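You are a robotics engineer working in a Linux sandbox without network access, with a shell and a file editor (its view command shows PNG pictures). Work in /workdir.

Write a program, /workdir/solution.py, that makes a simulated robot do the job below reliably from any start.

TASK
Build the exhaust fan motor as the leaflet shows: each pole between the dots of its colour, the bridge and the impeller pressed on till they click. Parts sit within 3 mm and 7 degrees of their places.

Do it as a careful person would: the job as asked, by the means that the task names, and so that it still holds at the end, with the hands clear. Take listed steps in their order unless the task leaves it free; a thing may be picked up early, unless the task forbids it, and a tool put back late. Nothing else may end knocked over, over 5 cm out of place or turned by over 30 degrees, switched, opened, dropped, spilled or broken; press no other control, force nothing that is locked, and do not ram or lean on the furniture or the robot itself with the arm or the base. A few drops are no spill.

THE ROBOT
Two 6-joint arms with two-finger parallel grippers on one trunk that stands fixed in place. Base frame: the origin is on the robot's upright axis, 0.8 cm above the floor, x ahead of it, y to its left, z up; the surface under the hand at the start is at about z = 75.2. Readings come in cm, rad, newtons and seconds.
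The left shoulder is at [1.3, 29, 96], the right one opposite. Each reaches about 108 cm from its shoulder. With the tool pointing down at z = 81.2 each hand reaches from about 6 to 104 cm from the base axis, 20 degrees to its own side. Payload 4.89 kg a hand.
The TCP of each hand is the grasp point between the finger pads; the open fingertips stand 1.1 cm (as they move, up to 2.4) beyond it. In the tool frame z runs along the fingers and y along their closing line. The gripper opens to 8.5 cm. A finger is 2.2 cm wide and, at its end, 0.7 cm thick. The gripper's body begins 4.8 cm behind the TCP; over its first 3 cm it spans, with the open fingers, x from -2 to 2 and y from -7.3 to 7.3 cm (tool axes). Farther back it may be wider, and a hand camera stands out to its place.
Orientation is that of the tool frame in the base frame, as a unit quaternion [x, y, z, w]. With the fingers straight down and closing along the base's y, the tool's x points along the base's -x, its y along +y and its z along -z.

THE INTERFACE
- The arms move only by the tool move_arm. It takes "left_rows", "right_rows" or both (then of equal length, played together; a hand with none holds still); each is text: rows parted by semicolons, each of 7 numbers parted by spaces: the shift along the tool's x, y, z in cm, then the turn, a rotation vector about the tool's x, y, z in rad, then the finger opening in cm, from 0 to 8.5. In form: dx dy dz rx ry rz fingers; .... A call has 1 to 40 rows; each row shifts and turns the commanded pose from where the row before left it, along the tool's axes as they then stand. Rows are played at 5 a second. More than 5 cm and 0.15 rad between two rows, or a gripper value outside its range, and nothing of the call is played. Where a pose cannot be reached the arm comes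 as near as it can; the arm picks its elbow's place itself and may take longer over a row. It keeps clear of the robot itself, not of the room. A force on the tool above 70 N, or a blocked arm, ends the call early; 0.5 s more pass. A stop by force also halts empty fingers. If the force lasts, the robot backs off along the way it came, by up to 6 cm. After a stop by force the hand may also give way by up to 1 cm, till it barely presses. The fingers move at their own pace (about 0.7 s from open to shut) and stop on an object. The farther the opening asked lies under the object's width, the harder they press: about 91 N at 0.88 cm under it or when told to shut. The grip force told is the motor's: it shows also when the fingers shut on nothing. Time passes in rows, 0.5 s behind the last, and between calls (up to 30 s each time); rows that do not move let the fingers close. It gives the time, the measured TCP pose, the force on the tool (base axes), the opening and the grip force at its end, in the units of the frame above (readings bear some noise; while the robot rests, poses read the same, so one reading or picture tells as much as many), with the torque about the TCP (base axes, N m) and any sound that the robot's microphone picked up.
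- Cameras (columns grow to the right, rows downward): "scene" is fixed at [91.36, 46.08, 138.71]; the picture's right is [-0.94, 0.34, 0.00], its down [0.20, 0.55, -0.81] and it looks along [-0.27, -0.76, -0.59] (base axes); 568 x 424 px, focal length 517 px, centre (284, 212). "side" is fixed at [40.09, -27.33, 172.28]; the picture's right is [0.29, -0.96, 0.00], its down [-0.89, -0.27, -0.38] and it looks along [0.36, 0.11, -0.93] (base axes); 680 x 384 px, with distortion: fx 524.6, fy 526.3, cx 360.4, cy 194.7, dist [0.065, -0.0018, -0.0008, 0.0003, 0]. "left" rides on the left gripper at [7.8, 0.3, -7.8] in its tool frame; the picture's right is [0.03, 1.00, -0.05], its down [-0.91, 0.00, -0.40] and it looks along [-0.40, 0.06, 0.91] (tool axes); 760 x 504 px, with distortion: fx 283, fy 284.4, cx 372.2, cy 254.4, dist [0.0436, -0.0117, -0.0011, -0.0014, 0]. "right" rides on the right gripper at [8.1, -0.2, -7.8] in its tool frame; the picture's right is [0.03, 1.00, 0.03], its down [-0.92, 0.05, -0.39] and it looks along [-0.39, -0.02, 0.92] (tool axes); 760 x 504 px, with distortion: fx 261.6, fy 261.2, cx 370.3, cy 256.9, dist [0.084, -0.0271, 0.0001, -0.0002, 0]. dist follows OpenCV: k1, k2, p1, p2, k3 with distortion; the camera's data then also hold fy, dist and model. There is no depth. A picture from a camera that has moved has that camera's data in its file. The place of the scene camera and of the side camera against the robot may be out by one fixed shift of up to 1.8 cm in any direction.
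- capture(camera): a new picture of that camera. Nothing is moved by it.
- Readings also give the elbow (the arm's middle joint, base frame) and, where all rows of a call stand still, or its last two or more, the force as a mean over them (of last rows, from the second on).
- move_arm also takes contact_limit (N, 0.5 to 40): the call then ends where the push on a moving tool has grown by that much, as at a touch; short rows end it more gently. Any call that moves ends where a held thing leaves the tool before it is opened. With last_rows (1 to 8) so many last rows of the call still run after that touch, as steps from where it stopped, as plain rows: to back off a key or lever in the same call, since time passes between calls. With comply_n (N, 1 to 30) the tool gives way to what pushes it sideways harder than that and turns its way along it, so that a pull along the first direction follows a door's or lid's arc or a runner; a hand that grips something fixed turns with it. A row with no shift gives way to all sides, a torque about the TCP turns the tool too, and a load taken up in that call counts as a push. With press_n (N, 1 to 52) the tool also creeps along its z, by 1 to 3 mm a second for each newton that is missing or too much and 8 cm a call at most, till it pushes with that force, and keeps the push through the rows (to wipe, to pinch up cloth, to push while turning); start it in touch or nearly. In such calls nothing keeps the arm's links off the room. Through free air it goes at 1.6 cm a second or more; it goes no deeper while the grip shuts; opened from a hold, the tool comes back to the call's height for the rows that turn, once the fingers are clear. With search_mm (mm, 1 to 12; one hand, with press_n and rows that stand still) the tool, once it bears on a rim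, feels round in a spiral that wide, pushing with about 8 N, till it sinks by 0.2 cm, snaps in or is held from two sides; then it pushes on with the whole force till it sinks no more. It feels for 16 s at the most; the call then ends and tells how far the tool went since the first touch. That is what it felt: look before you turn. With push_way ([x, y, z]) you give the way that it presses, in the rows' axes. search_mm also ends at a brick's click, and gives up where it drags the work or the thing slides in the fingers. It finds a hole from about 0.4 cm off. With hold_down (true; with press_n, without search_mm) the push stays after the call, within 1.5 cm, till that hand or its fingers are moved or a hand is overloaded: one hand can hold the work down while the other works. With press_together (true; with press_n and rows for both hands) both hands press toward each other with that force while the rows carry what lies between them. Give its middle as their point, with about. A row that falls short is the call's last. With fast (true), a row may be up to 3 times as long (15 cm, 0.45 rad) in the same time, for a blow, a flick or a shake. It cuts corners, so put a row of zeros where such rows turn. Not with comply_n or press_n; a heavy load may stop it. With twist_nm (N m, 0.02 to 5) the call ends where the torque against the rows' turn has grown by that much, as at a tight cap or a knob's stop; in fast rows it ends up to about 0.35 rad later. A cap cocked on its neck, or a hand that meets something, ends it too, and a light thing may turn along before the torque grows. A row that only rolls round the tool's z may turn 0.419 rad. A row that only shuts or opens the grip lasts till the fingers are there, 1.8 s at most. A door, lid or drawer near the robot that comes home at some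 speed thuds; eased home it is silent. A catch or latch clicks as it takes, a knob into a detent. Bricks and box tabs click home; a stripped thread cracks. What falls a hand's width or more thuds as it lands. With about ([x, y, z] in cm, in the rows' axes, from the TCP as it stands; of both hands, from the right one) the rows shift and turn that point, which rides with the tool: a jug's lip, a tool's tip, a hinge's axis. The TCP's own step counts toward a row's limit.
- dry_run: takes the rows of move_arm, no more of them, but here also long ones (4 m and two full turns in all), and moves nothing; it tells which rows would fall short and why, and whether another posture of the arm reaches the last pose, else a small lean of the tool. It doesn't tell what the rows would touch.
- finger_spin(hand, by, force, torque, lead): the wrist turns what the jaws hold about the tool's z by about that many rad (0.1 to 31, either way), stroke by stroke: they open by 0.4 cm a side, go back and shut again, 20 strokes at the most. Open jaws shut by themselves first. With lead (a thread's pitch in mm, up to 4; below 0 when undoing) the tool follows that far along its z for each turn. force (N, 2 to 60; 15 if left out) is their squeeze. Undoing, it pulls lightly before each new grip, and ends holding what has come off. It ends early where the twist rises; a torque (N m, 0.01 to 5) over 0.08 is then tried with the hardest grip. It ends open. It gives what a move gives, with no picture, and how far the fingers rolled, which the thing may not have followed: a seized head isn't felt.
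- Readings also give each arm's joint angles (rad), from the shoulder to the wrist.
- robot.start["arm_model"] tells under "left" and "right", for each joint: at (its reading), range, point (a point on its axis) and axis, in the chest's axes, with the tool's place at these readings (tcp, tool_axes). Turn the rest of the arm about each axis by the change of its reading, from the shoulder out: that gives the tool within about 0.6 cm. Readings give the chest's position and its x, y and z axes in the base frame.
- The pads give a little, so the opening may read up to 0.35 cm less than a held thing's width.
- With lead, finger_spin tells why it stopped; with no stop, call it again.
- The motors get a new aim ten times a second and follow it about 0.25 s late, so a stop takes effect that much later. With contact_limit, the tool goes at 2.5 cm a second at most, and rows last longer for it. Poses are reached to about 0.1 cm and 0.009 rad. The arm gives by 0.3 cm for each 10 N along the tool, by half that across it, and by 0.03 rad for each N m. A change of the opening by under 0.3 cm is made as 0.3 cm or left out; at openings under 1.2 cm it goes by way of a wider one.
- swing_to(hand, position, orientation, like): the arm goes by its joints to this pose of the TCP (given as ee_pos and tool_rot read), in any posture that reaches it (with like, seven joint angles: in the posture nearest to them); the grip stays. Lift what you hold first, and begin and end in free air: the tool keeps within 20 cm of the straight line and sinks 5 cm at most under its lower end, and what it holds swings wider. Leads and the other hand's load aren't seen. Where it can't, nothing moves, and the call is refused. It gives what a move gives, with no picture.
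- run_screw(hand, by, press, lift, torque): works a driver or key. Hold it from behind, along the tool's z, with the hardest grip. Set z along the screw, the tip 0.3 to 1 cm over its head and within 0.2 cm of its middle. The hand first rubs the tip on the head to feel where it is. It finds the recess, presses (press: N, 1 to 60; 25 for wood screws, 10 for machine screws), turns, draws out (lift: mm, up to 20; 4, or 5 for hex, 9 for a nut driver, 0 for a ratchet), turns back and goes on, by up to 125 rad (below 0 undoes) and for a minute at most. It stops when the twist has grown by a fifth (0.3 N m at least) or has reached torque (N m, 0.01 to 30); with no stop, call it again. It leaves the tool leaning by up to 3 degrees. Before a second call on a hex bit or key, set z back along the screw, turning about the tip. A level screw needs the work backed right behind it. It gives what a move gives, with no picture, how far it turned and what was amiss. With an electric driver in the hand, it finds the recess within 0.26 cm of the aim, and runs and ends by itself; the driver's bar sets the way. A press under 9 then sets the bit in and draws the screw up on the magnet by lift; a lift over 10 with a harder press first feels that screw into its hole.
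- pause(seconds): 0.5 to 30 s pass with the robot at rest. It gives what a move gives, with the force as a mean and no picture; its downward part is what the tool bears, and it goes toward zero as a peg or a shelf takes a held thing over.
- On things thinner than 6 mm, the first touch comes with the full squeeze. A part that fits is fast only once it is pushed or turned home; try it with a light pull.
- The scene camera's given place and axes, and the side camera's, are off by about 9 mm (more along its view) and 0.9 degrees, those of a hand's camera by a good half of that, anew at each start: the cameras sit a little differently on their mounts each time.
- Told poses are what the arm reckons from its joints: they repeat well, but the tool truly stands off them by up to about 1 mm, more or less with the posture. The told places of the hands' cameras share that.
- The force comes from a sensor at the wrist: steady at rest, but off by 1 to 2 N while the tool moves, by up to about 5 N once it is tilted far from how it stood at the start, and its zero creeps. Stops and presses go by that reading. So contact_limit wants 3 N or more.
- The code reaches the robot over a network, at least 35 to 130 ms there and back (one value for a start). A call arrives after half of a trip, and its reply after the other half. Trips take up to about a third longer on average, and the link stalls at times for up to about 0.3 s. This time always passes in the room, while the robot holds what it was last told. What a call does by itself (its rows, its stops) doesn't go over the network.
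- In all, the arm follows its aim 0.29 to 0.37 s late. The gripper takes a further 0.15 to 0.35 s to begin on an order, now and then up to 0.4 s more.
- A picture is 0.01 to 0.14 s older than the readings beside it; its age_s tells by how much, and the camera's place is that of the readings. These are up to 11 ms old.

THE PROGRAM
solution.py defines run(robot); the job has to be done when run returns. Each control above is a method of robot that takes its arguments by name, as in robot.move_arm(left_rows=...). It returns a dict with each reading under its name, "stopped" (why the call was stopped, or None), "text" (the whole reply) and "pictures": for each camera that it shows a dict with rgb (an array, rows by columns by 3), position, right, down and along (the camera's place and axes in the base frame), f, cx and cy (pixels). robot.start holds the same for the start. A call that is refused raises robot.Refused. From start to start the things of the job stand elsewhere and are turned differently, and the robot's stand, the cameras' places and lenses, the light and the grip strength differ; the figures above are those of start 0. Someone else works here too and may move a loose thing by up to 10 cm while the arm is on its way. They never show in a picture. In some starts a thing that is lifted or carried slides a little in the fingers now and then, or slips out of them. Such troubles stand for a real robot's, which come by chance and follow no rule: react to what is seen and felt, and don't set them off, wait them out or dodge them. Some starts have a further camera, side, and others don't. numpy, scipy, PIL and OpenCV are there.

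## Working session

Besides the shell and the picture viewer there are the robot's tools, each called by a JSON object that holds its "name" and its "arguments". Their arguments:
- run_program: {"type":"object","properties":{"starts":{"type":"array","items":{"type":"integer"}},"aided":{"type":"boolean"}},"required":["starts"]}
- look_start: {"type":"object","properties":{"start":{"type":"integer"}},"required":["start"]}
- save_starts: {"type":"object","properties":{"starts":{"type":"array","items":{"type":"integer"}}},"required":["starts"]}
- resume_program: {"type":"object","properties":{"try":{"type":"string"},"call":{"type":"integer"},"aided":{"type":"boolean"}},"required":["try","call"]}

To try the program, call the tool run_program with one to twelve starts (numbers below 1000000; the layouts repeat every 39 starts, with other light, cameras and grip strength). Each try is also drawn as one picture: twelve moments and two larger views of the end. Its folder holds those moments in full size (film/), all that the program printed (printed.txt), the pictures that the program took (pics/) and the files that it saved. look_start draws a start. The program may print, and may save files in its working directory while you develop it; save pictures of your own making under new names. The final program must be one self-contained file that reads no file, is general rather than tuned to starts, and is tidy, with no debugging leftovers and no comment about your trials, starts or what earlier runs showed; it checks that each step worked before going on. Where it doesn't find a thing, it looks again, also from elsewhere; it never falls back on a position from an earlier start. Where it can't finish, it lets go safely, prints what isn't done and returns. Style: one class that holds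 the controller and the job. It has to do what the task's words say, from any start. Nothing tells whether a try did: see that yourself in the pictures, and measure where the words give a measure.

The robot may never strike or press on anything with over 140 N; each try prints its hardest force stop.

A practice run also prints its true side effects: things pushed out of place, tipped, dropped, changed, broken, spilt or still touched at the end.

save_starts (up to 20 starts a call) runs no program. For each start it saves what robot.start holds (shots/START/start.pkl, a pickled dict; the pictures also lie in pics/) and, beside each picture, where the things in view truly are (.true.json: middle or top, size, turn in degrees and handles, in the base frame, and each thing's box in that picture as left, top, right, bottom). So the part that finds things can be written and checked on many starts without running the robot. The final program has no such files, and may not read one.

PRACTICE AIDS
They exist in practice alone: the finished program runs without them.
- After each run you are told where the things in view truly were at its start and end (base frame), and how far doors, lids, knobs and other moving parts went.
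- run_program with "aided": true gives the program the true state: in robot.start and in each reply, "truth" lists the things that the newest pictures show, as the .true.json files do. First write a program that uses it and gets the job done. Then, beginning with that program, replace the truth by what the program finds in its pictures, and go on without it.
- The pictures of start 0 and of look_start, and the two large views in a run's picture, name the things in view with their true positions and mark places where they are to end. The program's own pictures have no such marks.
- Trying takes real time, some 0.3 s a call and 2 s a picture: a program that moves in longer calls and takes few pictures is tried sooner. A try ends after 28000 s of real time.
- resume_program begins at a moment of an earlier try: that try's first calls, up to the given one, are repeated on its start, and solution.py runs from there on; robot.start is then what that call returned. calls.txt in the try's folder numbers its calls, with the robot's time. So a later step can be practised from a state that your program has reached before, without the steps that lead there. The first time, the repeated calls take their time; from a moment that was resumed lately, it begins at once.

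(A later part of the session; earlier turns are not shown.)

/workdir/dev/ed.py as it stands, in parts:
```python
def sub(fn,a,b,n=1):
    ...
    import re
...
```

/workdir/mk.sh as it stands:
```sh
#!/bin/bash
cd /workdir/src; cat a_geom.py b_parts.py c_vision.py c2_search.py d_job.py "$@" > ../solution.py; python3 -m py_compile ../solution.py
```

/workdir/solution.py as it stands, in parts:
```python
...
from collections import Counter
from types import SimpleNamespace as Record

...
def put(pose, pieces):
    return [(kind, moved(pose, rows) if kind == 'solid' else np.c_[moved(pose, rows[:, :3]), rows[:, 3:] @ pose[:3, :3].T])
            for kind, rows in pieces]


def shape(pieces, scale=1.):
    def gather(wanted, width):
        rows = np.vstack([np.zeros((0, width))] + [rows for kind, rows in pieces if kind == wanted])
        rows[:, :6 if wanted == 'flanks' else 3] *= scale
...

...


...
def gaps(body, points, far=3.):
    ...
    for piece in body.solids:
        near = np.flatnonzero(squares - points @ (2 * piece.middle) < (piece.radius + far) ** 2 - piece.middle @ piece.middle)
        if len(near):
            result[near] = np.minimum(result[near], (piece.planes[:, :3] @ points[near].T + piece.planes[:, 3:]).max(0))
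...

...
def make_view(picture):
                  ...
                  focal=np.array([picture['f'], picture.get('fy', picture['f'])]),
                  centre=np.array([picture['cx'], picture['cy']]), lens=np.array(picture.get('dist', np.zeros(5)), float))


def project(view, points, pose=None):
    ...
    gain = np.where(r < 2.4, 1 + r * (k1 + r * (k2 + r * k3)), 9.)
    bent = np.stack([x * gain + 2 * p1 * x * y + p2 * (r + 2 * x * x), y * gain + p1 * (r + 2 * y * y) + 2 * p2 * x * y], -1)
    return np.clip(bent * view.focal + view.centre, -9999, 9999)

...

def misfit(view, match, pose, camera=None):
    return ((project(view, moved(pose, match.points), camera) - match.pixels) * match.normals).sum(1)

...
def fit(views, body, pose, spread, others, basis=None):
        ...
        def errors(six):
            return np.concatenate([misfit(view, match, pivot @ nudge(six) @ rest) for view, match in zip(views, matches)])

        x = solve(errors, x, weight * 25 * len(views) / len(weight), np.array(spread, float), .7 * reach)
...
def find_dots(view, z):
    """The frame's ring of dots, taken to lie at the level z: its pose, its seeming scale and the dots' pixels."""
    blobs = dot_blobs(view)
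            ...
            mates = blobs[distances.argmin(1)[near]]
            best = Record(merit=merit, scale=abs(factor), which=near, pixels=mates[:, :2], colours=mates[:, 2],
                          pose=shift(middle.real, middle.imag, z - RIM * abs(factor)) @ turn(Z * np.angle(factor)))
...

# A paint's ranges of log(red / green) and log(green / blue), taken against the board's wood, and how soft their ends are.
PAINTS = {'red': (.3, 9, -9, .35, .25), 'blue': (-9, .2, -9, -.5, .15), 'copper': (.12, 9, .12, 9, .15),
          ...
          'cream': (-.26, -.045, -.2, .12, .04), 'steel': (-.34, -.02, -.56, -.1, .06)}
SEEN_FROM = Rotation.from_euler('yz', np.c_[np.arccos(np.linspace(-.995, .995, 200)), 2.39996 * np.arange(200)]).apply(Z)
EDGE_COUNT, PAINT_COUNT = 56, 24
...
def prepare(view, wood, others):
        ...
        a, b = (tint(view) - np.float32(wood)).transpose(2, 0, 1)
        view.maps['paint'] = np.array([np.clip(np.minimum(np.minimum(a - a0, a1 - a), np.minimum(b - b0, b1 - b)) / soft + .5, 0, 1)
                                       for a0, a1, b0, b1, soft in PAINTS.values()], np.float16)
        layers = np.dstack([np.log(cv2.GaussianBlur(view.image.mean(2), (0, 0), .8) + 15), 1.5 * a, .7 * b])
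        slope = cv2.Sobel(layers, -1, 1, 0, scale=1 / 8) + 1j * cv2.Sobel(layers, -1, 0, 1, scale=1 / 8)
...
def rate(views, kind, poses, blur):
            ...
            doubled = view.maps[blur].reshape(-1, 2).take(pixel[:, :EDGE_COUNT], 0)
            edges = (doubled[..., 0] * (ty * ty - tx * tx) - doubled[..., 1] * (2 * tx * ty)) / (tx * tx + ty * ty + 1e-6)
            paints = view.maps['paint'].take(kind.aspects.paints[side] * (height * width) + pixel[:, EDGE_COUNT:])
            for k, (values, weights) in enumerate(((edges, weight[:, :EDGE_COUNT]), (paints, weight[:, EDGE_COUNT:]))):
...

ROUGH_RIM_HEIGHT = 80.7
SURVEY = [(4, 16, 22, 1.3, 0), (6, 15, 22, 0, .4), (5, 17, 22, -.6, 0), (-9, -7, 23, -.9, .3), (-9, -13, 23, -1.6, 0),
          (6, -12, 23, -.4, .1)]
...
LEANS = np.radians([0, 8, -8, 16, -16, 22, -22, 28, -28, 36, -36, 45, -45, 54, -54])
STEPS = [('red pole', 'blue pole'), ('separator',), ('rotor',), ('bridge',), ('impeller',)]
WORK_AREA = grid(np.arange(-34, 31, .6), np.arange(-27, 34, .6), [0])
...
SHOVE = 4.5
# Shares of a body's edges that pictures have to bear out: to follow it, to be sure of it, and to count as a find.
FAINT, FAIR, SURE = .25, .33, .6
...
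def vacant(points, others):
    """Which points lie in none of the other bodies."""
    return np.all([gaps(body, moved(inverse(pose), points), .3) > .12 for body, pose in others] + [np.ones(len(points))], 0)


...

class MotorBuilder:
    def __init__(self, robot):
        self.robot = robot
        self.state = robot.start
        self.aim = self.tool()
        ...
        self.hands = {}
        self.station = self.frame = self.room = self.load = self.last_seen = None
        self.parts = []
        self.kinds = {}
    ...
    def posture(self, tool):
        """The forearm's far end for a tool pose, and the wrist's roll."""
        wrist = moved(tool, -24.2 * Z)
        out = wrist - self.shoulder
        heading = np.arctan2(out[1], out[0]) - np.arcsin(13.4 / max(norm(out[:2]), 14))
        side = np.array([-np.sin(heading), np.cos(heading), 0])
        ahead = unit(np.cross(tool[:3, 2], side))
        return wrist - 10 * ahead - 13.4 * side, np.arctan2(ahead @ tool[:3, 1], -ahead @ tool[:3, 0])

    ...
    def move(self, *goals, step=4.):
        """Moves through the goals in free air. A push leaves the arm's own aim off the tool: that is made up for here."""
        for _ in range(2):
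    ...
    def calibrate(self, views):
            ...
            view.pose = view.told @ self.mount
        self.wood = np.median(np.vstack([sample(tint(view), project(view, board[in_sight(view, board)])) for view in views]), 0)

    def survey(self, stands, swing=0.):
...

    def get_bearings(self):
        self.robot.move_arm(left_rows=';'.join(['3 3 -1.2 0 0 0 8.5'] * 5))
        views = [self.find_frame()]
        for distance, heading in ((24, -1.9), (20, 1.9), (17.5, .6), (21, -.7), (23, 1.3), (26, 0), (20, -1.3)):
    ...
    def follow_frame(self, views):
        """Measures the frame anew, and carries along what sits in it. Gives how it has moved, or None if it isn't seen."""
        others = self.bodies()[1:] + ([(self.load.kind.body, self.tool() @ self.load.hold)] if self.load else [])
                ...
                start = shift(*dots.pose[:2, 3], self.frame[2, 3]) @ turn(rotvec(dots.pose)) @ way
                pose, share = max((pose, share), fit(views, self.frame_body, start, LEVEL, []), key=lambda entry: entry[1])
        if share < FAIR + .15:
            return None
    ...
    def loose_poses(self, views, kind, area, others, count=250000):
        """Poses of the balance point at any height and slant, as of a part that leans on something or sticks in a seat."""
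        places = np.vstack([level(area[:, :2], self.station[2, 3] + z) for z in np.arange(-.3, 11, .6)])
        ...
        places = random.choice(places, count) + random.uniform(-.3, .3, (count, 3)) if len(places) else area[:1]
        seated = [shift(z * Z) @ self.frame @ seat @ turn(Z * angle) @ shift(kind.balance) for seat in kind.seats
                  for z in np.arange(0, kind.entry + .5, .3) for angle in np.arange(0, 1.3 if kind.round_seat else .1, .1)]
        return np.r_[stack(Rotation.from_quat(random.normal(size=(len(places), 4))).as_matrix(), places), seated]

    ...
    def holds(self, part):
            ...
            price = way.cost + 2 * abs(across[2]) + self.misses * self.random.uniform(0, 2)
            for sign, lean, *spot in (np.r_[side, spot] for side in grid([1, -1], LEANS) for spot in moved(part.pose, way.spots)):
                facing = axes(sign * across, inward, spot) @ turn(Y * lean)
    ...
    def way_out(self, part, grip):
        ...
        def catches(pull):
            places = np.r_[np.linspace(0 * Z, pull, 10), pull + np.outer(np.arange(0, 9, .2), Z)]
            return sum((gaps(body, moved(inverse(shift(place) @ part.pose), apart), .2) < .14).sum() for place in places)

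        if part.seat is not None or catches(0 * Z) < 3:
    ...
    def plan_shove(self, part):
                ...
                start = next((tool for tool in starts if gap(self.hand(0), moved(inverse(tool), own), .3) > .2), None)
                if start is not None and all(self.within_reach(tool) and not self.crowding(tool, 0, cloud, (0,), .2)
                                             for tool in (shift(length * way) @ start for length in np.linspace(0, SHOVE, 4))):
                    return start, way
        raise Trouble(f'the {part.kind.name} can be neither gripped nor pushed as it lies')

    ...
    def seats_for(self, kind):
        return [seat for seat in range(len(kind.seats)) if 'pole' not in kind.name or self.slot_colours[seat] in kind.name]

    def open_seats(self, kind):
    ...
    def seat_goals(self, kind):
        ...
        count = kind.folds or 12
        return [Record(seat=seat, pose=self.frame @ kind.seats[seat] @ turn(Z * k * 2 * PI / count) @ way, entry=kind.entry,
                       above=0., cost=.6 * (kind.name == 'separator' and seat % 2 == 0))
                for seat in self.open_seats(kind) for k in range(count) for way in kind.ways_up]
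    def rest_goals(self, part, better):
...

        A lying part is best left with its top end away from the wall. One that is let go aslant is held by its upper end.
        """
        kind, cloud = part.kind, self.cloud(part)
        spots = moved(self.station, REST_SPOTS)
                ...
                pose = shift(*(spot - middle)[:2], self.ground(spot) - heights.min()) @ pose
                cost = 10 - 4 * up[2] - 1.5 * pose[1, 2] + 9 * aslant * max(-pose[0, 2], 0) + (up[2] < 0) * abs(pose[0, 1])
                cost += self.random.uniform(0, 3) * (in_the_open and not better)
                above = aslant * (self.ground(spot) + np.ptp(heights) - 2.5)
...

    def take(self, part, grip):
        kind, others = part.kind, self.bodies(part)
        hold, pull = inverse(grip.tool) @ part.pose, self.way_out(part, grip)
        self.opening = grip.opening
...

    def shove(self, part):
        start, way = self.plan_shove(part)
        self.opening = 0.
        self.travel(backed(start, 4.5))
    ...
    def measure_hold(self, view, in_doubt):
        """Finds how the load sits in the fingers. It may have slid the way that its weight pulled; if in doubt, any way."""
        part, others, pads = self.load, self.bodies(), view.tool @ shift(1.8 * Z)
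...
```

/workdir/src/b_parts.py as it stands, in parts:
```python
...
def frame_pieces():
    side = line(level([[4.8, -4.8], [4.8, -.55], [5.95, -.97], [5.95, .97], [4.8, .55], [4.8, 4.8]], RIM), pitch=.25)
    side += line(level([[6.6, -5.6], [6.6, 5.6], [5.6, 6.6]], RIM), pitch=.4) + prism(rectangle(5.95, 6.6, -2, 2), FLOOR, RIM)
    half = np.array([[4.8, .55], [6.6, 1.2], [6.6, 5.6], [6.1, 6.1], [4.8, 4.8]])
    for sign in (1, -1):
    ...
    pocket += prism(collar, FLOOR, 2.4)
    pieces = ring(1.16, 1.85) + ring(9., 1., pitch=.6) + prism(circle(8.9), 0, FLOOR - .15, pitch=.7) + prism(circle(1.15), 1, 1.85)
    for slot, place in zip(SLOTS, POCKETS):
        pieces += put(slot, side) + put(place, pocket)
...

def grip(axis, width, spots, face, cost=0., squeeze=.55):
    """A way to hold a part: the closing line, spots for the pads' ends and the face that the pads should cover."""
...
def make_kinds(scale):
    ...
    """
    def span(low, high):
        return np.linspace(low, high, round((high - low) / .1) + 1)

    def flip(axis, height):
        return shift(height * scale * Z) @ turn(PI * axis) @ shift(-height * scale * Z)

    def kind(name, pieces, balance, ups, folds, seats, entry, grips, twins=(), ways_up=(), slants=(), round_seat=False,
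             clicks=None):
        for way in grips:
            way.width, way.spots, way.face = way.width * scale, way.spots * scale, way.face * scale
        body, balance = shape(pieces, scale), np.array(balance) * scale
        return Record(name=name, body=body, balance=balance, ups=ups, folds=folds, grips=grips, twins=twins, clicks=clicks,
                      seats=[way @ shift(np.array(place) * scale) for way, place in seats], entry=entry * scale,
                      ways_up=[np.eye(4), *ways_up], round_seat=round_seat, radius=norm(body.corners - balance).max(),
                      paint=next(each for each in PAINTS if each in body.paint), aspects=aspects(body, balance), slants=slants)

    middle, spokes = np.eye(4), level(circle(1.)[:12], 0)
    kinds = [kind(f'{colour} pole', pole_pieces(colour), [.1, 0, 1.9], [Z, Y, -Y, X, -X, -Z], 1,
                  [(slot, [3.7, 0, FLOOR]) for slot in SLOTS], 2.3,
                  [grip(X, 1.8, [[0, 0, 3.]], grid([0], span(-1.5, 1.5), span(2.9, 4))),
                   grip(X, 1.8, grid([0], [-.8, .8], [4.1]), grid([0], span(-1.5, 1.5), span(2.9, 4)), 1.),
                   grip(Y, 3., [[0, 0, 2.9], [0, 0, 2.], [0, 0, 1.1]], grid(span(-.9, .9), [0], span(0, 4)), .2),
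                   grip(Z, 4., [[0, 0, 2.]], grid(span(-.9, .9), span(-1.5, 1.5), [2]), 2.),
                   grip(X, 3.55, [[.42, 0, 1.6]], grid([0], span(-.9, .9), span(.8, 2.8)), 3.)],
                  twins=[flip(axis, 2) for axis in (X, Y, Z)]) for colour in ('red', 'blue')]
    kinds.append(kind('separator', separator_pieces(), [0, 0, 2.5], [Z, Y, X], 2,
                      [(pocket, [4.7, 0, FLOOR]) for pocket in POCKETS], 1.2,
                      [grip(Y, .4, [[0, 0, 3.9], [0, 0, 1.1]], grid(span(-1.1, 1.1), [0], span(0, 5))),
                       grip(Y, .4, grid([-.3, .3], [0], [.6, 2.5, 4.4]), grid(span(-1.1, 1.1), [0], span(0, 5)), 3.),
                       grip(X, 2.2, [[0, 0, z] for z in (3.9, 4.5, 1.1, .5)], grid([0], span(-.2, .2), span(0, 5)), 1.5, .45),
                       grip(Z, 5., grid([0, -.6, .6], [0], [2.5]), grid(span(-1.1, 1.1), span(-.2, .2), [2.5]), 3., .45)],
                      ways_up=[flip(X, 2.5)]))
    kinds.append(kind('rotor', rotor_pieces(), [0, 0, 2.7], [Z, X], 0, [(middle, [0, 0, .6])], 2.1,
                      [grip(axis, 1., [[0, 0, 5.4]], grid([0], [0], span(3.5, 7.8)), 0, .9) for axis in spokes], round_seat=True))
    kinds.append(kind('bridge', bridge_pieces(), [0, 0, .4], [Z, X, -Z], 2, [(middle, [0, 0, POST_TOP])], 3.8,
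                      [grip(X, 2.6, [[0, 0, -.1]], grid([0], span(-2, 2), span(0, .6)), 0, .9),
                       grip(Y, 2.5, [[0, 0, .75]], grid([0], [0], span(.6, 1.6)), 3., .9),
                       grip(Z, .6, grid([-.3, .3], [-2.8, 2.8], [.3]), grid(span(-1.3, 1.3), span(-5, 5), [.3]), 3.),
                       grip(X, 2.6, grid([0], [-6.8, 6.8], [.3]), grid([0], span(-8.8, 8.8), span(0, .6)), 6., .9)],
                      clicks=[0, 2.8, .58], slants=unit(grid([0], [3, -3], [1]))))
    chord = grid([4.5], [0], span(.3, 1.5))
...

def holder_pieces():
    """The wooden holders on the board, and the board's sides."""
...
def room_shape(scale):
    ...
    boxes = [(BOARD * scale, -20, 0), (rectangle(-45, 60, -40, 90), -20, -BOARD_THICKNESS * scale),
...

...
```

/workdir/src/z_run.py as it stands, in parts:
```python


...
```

```bash
cd /workdir && cp -r src src_bak12 && cd dev && cat > e43.py <<'EOF'
from ed import *
import re
sub('a_geom',"""    return [(kind, moved(pose, rows) if kind == 'solid' else np.c_[moved(pose, rows[:, :3]), rows[:, 3:] @ pose[:3, :3].T])
            for kind, rows in pieces]
""",'''    """The pieces, brought to the pose."""
    def carried(rows):
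        points = moved(pose, rows[:, :3])
        return np.c_[points, rows[:, 3:] @ pose[:3, :3].T] if rows.shape[1] > 3 else points

    return [(kind, carried(rows)) for kind, rows in pieces]
''')
sub('a_geom',"def shape(pieces, scale=1.):\n",'def shape(pieces, scale=1.):\n    """A body from its pieces: edges to match in pictures, convex solids, and points on its skin by paint."""\n')
sub('a_geom',"""        near = np.flatnonzero(squares - points @ (2 * piece.middle) < (piece.radius + far) ** 2 - piece.middle @ piece.middle)
""","""        bound = (piece.radius + far) ** 2 - piece.middle @ piece.middle
        near = np.flatnonzero(squares - points @ (2 * piece.middle) < bound)
""")
sub('b_parts',"""RIM), pitch=.4) + prism(rectangle(5.95""","""RIM), pitch=.4)
    side += prism(rectangle(5.95""")
sub('b_parts',"""ring(9., 1., pitch=.6) + prism(circle(8.9)""","""ring(9., 1., pitch=.6)
    pieces += prism(circle(8.9)""")
sub('b_parts',"""             (rectangle(-90, 60, -60, WALL), -20, 120), (rectangle(-8, 0, 28.5, 90), -20, 4), (rectangle(0, 60, 30.3, 90), -20, 4),
""","""             (rectangle(-90, 60, -60, WALL), -20, 120),
             (rectangle(-8, 0, 28.5, 90), -20, 4), (rectangle(0, 60, 30.3, 90), -20, 4),
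""")
t=open('/workdir/src/b_parts.py').read()
a,b=t.index('def grip(axis'),t.index('def holder_pieces')
new='''def span(low, high):
    return np.linspace(low, high, round((high - low) / .1) + 1)


def pinch(axis, width, spots, face, cost=0., squeeze=.55):
    """A way to hold a part: the closing line, spots for the pads' ends and the face that the pads should cover."""
    return Record(axis=np.array(axis, float), width=width, spots=np.array(spots, float), face=face,
                  cost=cost, squeeze=squeeze)


def make_kind(name, pieces, scale, balance, ups, folds, seats, entry, grips,
              twins=(), ways_up=(), slants=(), round_seat=False, clicks=None):
    """A kind of part, at the kit's scale.

    balance: its balance point
    ups: the axes that may point up at rest
    folds: how often it repeats round its z (0: it is round)
    seats: its poses in the frame
    entry: how far above a seat it first meets the work
    twins: turns after which it looks much the same
    ways_up: turns after which it is the same
    slants: directions that may point up when it is let go, for it to lie down right side up
    clicks: the spot on which the fingertips press it home
    """
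    def scaled(poses):
        return [shift((scale - 1) * pose[:3, 3]) @ pose for pose in poses]

    for way in grips:
        way.width, way.spots, way.face = way.width * scale, way.spots * scale, way.face * scale
    body, balance = shape(pieces, scale), np.array(balance) * scale
    return Record(name=name, body=body, balance=balance, ups=ups, folds=folds, grips=grips, slants=slants,
                  seats=scaled(seats), twins=scaled(twins), ways_up=[np.eye(4), *scaled(ways_up)],
                  entry=entry * scale, round_seat=round_seat, clicks=clicks, radius=norm(body.corners - balance).max(),
                  paint=next(each for each in PAINTS if each in body.paint), aspects=aspects(body, balance))


def flip(axis, height):
    return shift(height * Z) @ turn(PI * axis) @ shift(-height * Z)


def pole_kind(colour, scale):
    cheek = grid([0], span(-1.5, 1.5), span(2.9, 4))
    grips = [pinch(X, 1.8, [[0, 0, 3.]], cheek),
             pinch(X, 1.8, grid([0], [-.8, .8], [4.1]), cheek, 1.),
             pinch(Y, 3., grid([0], [0], [2.9, 2., 1.1]), grid(span(-.9, .9), [0], span(0, 4)), .2),
             pinch(Z, 4., [[0, 0, 2.]], grid(span(-.9, .9), span(-1.5, 1.5), [2]), 2.),
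             pinch(X, 3.55, [[.42, 0, 1.6]], grid([0], span(-.9, .9), span(.8, 2.8)), 3.)]
    return make_kind(f'{colour} pole', pole_pieces(colour), scale, balance=[.1, 0, 1.9], ups=[Z, Y, -Y, X, -X, -Z],
                     folds=1, seats=[slot @ shift(3.7, 0, FLOOR) for slot in SLOTS], entry=2.3, grips=grips,
                     twins=[flip(axis, 2) for axis in (X, Y, Z)])


def separator_kind(scale):
    face = grid(span(-1.1, 1.1), [0], span(0, 5))
    grips = [pinch(Y, .4, grid([0], [0], [3.9, 1.1]), face),
             pinch(Y, .4, grid([-.3, .3], [0], [.6, 2.5, 4.4]), face, 3.),
             pinch(X, 2.2, grid([0], [0], [3.9, 4.5, 1.1, .5]), grid([0], span(-.2, .2), span(0, 5)), 1.5, .45),
             pinch(Z, 5., grid([0, -.6, .6], [0], [2.5]), grid(span(-1.1, 1.1), span(-.2, .2), [2.5]), 3., .45)]
    return make_kind('separator', separator_pieces(), scale, balance=[0, 0, 2.5], ups=[Z, Y, X], folds=2,
                     seats=[pocket @ shift(4.7, 0, FLOOR) for pocket in POCKETS], entry=1.2, grips=grips,
                     ways_up=[flip(X, 2.5)])


def rotor_kind(scale):
    grips = [pinch(axis, 1., [[0, 0, 5.4]], grid([0], [0], span(3.5, 7.8)), 0, .9) for axis in SPOKES]
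    return make_kind('rotor', rotor_pieces(), scale, balance=[0, 0, 2.7], ups=[Z, X], folds=0,
                     seats=[shift(.6 * Z)], entry=2.1, grips=grips, round_seat=True)


def bridge_kind(scale):
    grips = [pinch(X, 2.6, [[0, 0, -.1]], grid([0], span(-2, 2), span(0, .6)), 0, .9),
             pinch(Y, 2.5, [[0, 0, .75]], grid([0], [0], span(.6, 1.6)), 3., .9),
             pinch(Z, .6, grid([-.3, .3], [-2.8, 2.8], [.3]), grid(span(-1.3, 1.3), span(-5, 5), [.3]), 3.),
             pinch(X, 2.6, grid([0], [-6.8, 6.8], [.3]), grid([0], span(-8.8, 8.8), span(0, .6)), 6., .9)]
    return make_kind('bridge', bridge_pieces(), scale, balance=[0, 0, .4], ups=[Z, X, -Z], folds=2,
                     seats=[shift(POST_TOP * Z)], entry=3.8, grips=grips, slants=unit(grid([0], [3, -3], [1])),
                     clicks=[0, 2.8, .58])


def impeller_kind(scale):
    tips, chord = [[4.6, 0, 1.8], [4., 0, 1.3]], grid([4.5], [0], span(.3, 1.5))
    grips = [pinch(axis, 3.4, [[0, 0, 1.9]], grid([0], [0], span(0, 2.8)), 0, .7) for axis in SPOKES]
    grips += [pinch(moved(blade, Y), 4.4, moved(blade, tips), moved(blade, chord), 5., .7) for blade in BLADES]
    return make_kind('impeller', impeller_pieces(), scale, balance=[0, 0, 1.2], ups=[Z, -Z], folds=5,
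                     seats=[turn(-PI / 2 * Z) @ shift(8.5 * Z)], entry=1.9, grips=grips, round_seat=True,
                     slants=[moved(blade, unit(3 * X + Z)) for blade in BLADES], clicks=[0, 0, 2.76])


def make_kinds(scale):
    kinds = [pole_kind('red', scale), pole_kind('blue', scale), separator_kind(scale), rotor_kind(scale),
             bridge_kind(scale), impeller_kind(scale)]
    return {kind.name: kind for kind in kinds}


'''
open('/workdir/src/b_parts.py','w').write(t[:a]+new+t[b:])
sub('b_parts',"DOTS = ","SPOKES = level(circle(1.)[:12], 0)\nDOTS = ")
sub('c2_search',"# A paint's ranges of log(red / green) and log(green / blue), taken against the board's wood, and how soft their ends are.","# A paint's ranges of log(red / green) and log(green / blue) against the board's wood, and how soft their ends are.")
sub('c2_search',"SEEN_FROM = Rotation.from_euler('yz', np.c_[np.arccos(np.linspace(-.995, .995, 200)), 2.39996 * np.arange(200)]).apply(Z)",
"SPIRAL = np.c_[np.arccos(np.linspace(-.995, .995, 200)), 2.39996 * np.arange(200)]\nSEEN_FROM = Rotation.from_euler('yz', SPIRAL).apply(Z)")
sub('c2_search',"""        view.maps['paint'] = np.array([np.clip(np.minimum(np.minimum(a - a0, a1 - a), np.minimum(b - b0, b1 - b)) / soft + .5, 0, 1)
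                                       for a0, a1, b0, b1, soft in PAINTS.values()], np.float16)
""","""        margins = [np.min([a - a0, a1 - a, b - b0, b1 - b], 0) / soft for a0, a1, b0, b1, soft in PAINTS.values()]
        view.maps['paint'] = np.clip(np.array(margins) + .5, 0, 1).astype(np.float16)
""")
sub('c2_search',"""            edges = (doubled[..., 0] * (ty * ty - tx * tx) - doubled[..., 1] * (2 * tx * ty)) / (tx * tx + ty * ty + 1e-6)
""","""            edges = doubled[..., 0] * (ty * ty - tx * tx) - doubled[..., 1] * (2 * tx * ty)
            edges /= tx * tx + ty * ty + 1e-6
""")
sub('c_vision',"picture['cy']]), lens=","picture['cy']]),\n                  lens=")
sub('c_vision',"(r + 2 * x * x), y * gain","(r + 2 * x * x),\n                     y * gain")
sub('c_vision',"""            return np.concatenate([misfit(view, match, pivot @ nudge(six) @ rest) for view, match in zip(views, matches)])
""","""            tried = pivot @ nudge(six) @ rest
            return np.concatenate([misfit(view, match, tried) for view, match in zip(views, matches)])
""")
sub('c_vision',"def misfit(view, match, pose, camera=None):","def misfit(view, match, pose):")
sub('c_vision',"match.points), camera)","match.points))")
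sub('c_vision',"Record(merit=merit, scale=abs(factor), which","Record(merit=merit, which")
sub('c_vision',"its pose, its seeming scale and the dots' pixels.","the frame's pose, and the dots' pixels and colours.")
sub('d_job',"""    return np.all([gaps(body, moved(inverse(pose), points), .3) > .12 for body, pose in others] + [np.ones(len(points))], 0)
""","""    free = np.ones(len(points), bool)
    for body, pose in others:
        free &= gaps(body, moved(inverse(pose), points), .3) > .12
    return free
""")
sub('d_job',"Moves through the goals in free air. A push leaves the arm's own aim off the tool: that is made up for here.","Moves through the goals in free air, making up for any offset that a push has left in the arm's aim.")
sub('d_job',"""        self.wood = np.median(np.vstack([sample(tint(view), project(view, board[in_sight(view, board)])) for view in views]), 0)
""","""        tints = [sample(tint(view), project(view, board[in_sight(view, board)])) for view in views]
        self.wood = np.median(np.vstack(tints), 0)
""")
sub('d_job',"Measures the frame anew, and carries along what sits in it. Gives how it has moved, or None if it isn't seen.","Measures the frame anew, with what sits in it. Gives how it has moved, or None if it isn't seen.")
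sub('d_job',"""                pose, share = max((pose, share), fit(views, self.frame_body, start, LEVEL, []), key=lambda entry: entry[1])
""","""                by_dots = fit(views, self.frame_body, start, LEVEL, [])
                pose, share = max((pose, share), by_dots, key=lambda entry: entry[1])
""")
sub('d_job',"at any height and slant, as of a part that leans on something or sticks in a seat.","at any height and slant, as of a part that leans or sticks in a seat.")
sub('d_job',"""        seated = [shift(z * Z) @ self.frame @ seat @ turn(Z * angle) @ shift(kind.balance) for seat in kind.seats
                  for z in np.arange(0, kind.entry + .5, .3) for angle in np.arange(0, 1.3 if kind.round_seat else .1, .1)]
""","""        angles = np.arange(0, 1.3 if kind.round_seat else .1, .1)
        seated = [shift(z * Z) @ self.frame @ seat @ turn(Z * angle) @ shift(kind.balance)
                  for seat in kind.seats for z in np.arange(0, kind.entry + .5, .3) for angle in angles]
""")
sub('d_job',"for sign, lean, *spot in (np.r_[side, spot] for side in grid([1, -1], LEANS) for spot in moved(part.pose, way.spots)):","for sign, lean, spot in product((1, -1), LEANS, moved(part.pose, way.spots)):")
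sub('a_geom',"from types import","from itertools import product\nfrom types import")
sub('d_job',"""            return sum((gaps(body, moved(inverse(shift(place) @ part.pose), apart), .2) < .14).sum() for place in places)
""","""            return sum((gaps(body, moved(inverse(part.pose), apart - place), .2) < .14).sum() for place in places)
""")
sub('d_job',"""                if start is not None and all(self.within_reach(tool) and not self.crowding(tool, 0, cloud, (0,), .2)
                                             for tool in (shift(length * way) @ start for length in np.linspace(0, SHOVE, 4))):
                    return start, way
""","""                if start is None:
                    continue
                stroke = [shift(length * way) @ start for length in np.linspace(0, SHOVE, 4)]
                if all(self.within_reach(tool) and not self.crowding(tool, 0, cloud, (0,), .2) for tool in stroke):
                    return start, way
""")
sub('d_job',"""        return [seat for seat in range(len(kind.seats)) if 'pole' not in kind.name or self.slot_colours[seat] in kind.name]
""",'''        """The numbers of the kind's seats; a pole's lie between the dots of its colour."""
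        return [seat for seat in range(len(kind.seats))
                if 'pole' not in kind.name or self.slot_colours[seat] in kind.name]
''')
sub('d_job',"""@ way, entry=kind.entry,
                       above=0.,""","""@ way,
                       entry=kind.entry, above=0.,""")
sub('d_job',"        A lying part is best left with its top end away from the wall. One that is let go aslant is held by its upper end.\n","        A lying part is best left with its top end away from the wall.\n        One that is let go aslant is held by its upper end.\n")
sub('d_job',"""1.5 * pose[1, 2] + 9 * aslant""","""1.5 * pose[1, 2]
                cost += 9 * aslant""")
sub('d_job',"Finds how the load sits in the fingers. It may have slid the way that its weight pulled; if in doubt, any way.","Finds how the load sits in the fingers. It may have slid as its weight pulled; if in doubt, any way.")
sub('d_job',"""        self.station = self.frame = self.room = self.load = self.last_seen = None
""","""        self.station = self.frame = self.scale = self.wood = self.slot_colours = None
        self.frame_body = self.holders = self.room = None
        self.load = self.last_seen = None
""")
sub('d_job',"""        wrist = moved(tool, -24.2 * Z)""","""        wrist = moved(tool, -HAND_LENGTH * Z)""")
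sub('d_job',"np.arcsin(13.4 / max","np.arcsin(ARM_OFFSET / max")
sub('d_job',"""        return wrist - 10 * ahead - 13.4 * side, np.arctan2(ahead @ tool[:3, 1], -ahead @ tool[:3, 0])""",
"""        roll = np.arctan2(ahead @ tool[:3, 1], -ahead @ tool[:3, 0])
        return wrist - WRIST_LINK * ahead - ARM_OFFSET * side, roll""")
sub('d_job',"ROUGH_RIM_HEIGHT = 80.7\n","""HAND_LENGTH, WRIST_LINK, ARM_OFFSET = 24.2, 10., 13.4
# Only the first looks go by the bench's nominal height; the true heights come from their pictures.
NOMINAL_BENCH = 75.8
ROUGH_RIM_HEIGHT = NOMINAL_BENCH + BOARD_THICKNESS + RIM
# Stands for the camera: the place looked at (x, y in the station's axes), the distance, the heading and the tilt.
""")
sub('d_job',"STEPS = [","# The leaflet's steps, in their order.\nSTEPS = [")
sub('d_job',"class MotorBuilder:\n",'class MotorBuilder:\n    """Finds the kit by sight, and seats its parts one by one, checking each by sight, touch and sound."""\n\n')
sub('d_job',"    def get_bearings(self):\n",'    def get_bearings(self):\n        """Takes the left hand out of the way, measures the frame, and gives pictures of the whole station."""\n')
sub('d_job',"    def take(self, part, grip):\n",'    def take(self, part, grip):\n        """Looks once more from just over the part, grips it and lifts it free."""\n')
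sub('d_job',"    def shove(self, part):\n",'    def shove(self, part):\n        """Pushes a part that offers no grip; it has to be looked for afterwards."""\n')
sub('d_job',"have to bear out: to follow it, to be sure of it, and to count as a find.","bear out: to be still there, to be followed, to be sure, to count as a find.")
EOF
python3 e43.py; cd ..; ./mk.sh z_run.py; awk 'length>120 {print FNR":"$0}' solution.py; cat > dev/t34.py <<'EOF'
import numpy as np, types, ast, re
def load(d):
    g={}; exec(''.join(open(f'/workdir/{d}/{n}.py').read() for n in('a_geom','b_parts','c_vision','c2_search','d_job')),g); return g
A,B=load('src_bak12'),load('src')
def same(a,b,p):
    if isinstance(a,types.SimpleNamespace): a,b=vars(a),vars(b)
    if isinstance(a,dict):
        assert set(a)==set(b),p
        for k in a: same(a[k],b[k],p+'.'+str(k))
    elif isinstance(a,(list,tuple)):
        assert len(a)==len(b),p
        for i,(x,y) in enumerate(zip(a,b)): same(x,y,p+f'[{i}]')
    elif a is None or isinstance(a,str): assert a==b,p
    else: assert np.allclose(a,b),p
same(A['make_kinds'](.97),B['make_kinds'](.97),'k'); same(A['shape'](A['frame_pieces']()),B['shape'](B['frame_pieces']()),'f'); same(A['room_shape'](1.),B['room_shape'](1.),'r'); print('same',B['ROUGH_RIM_HEIGHT'])
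src=open('/workdir/solution.py').read(); T=ast.parse(src)
for n in ast.walk(T):
    if isinstance(n,ast.FunctionDef):
        if len(re.findall(r'\b'+n.name+r'\b',src))<2: print('unused fn',n.name)
        st={x.id for x in ast.walk(n) if isinstance(x,ast.Name) and isinstance(x.ctx,ast.Store)}|{a.arg for a in n.args.args}
        ld={x.id for x in ast.walk(n) if isinstance(x,ast.Name) and isinstance(x.ctx,ast.Load)}
        if st-ld-{'_'}: print('unused in',n.name,st-ld-{'_'})
for nm in set(re.findall(r'\b[A-Z_]{3,}\b',src)):
    if len(re.findall(r'\b'+nm+r'\b',src))<2: print('unused const',nm)
EOF
python3 dev/t34.py; wc -l solution.py
```

```text
same 80.7
unused fn __init__
unused in likely_places {'self'}
unused const INTER_LINEAR
unused const TCP
1694 solution.py
```

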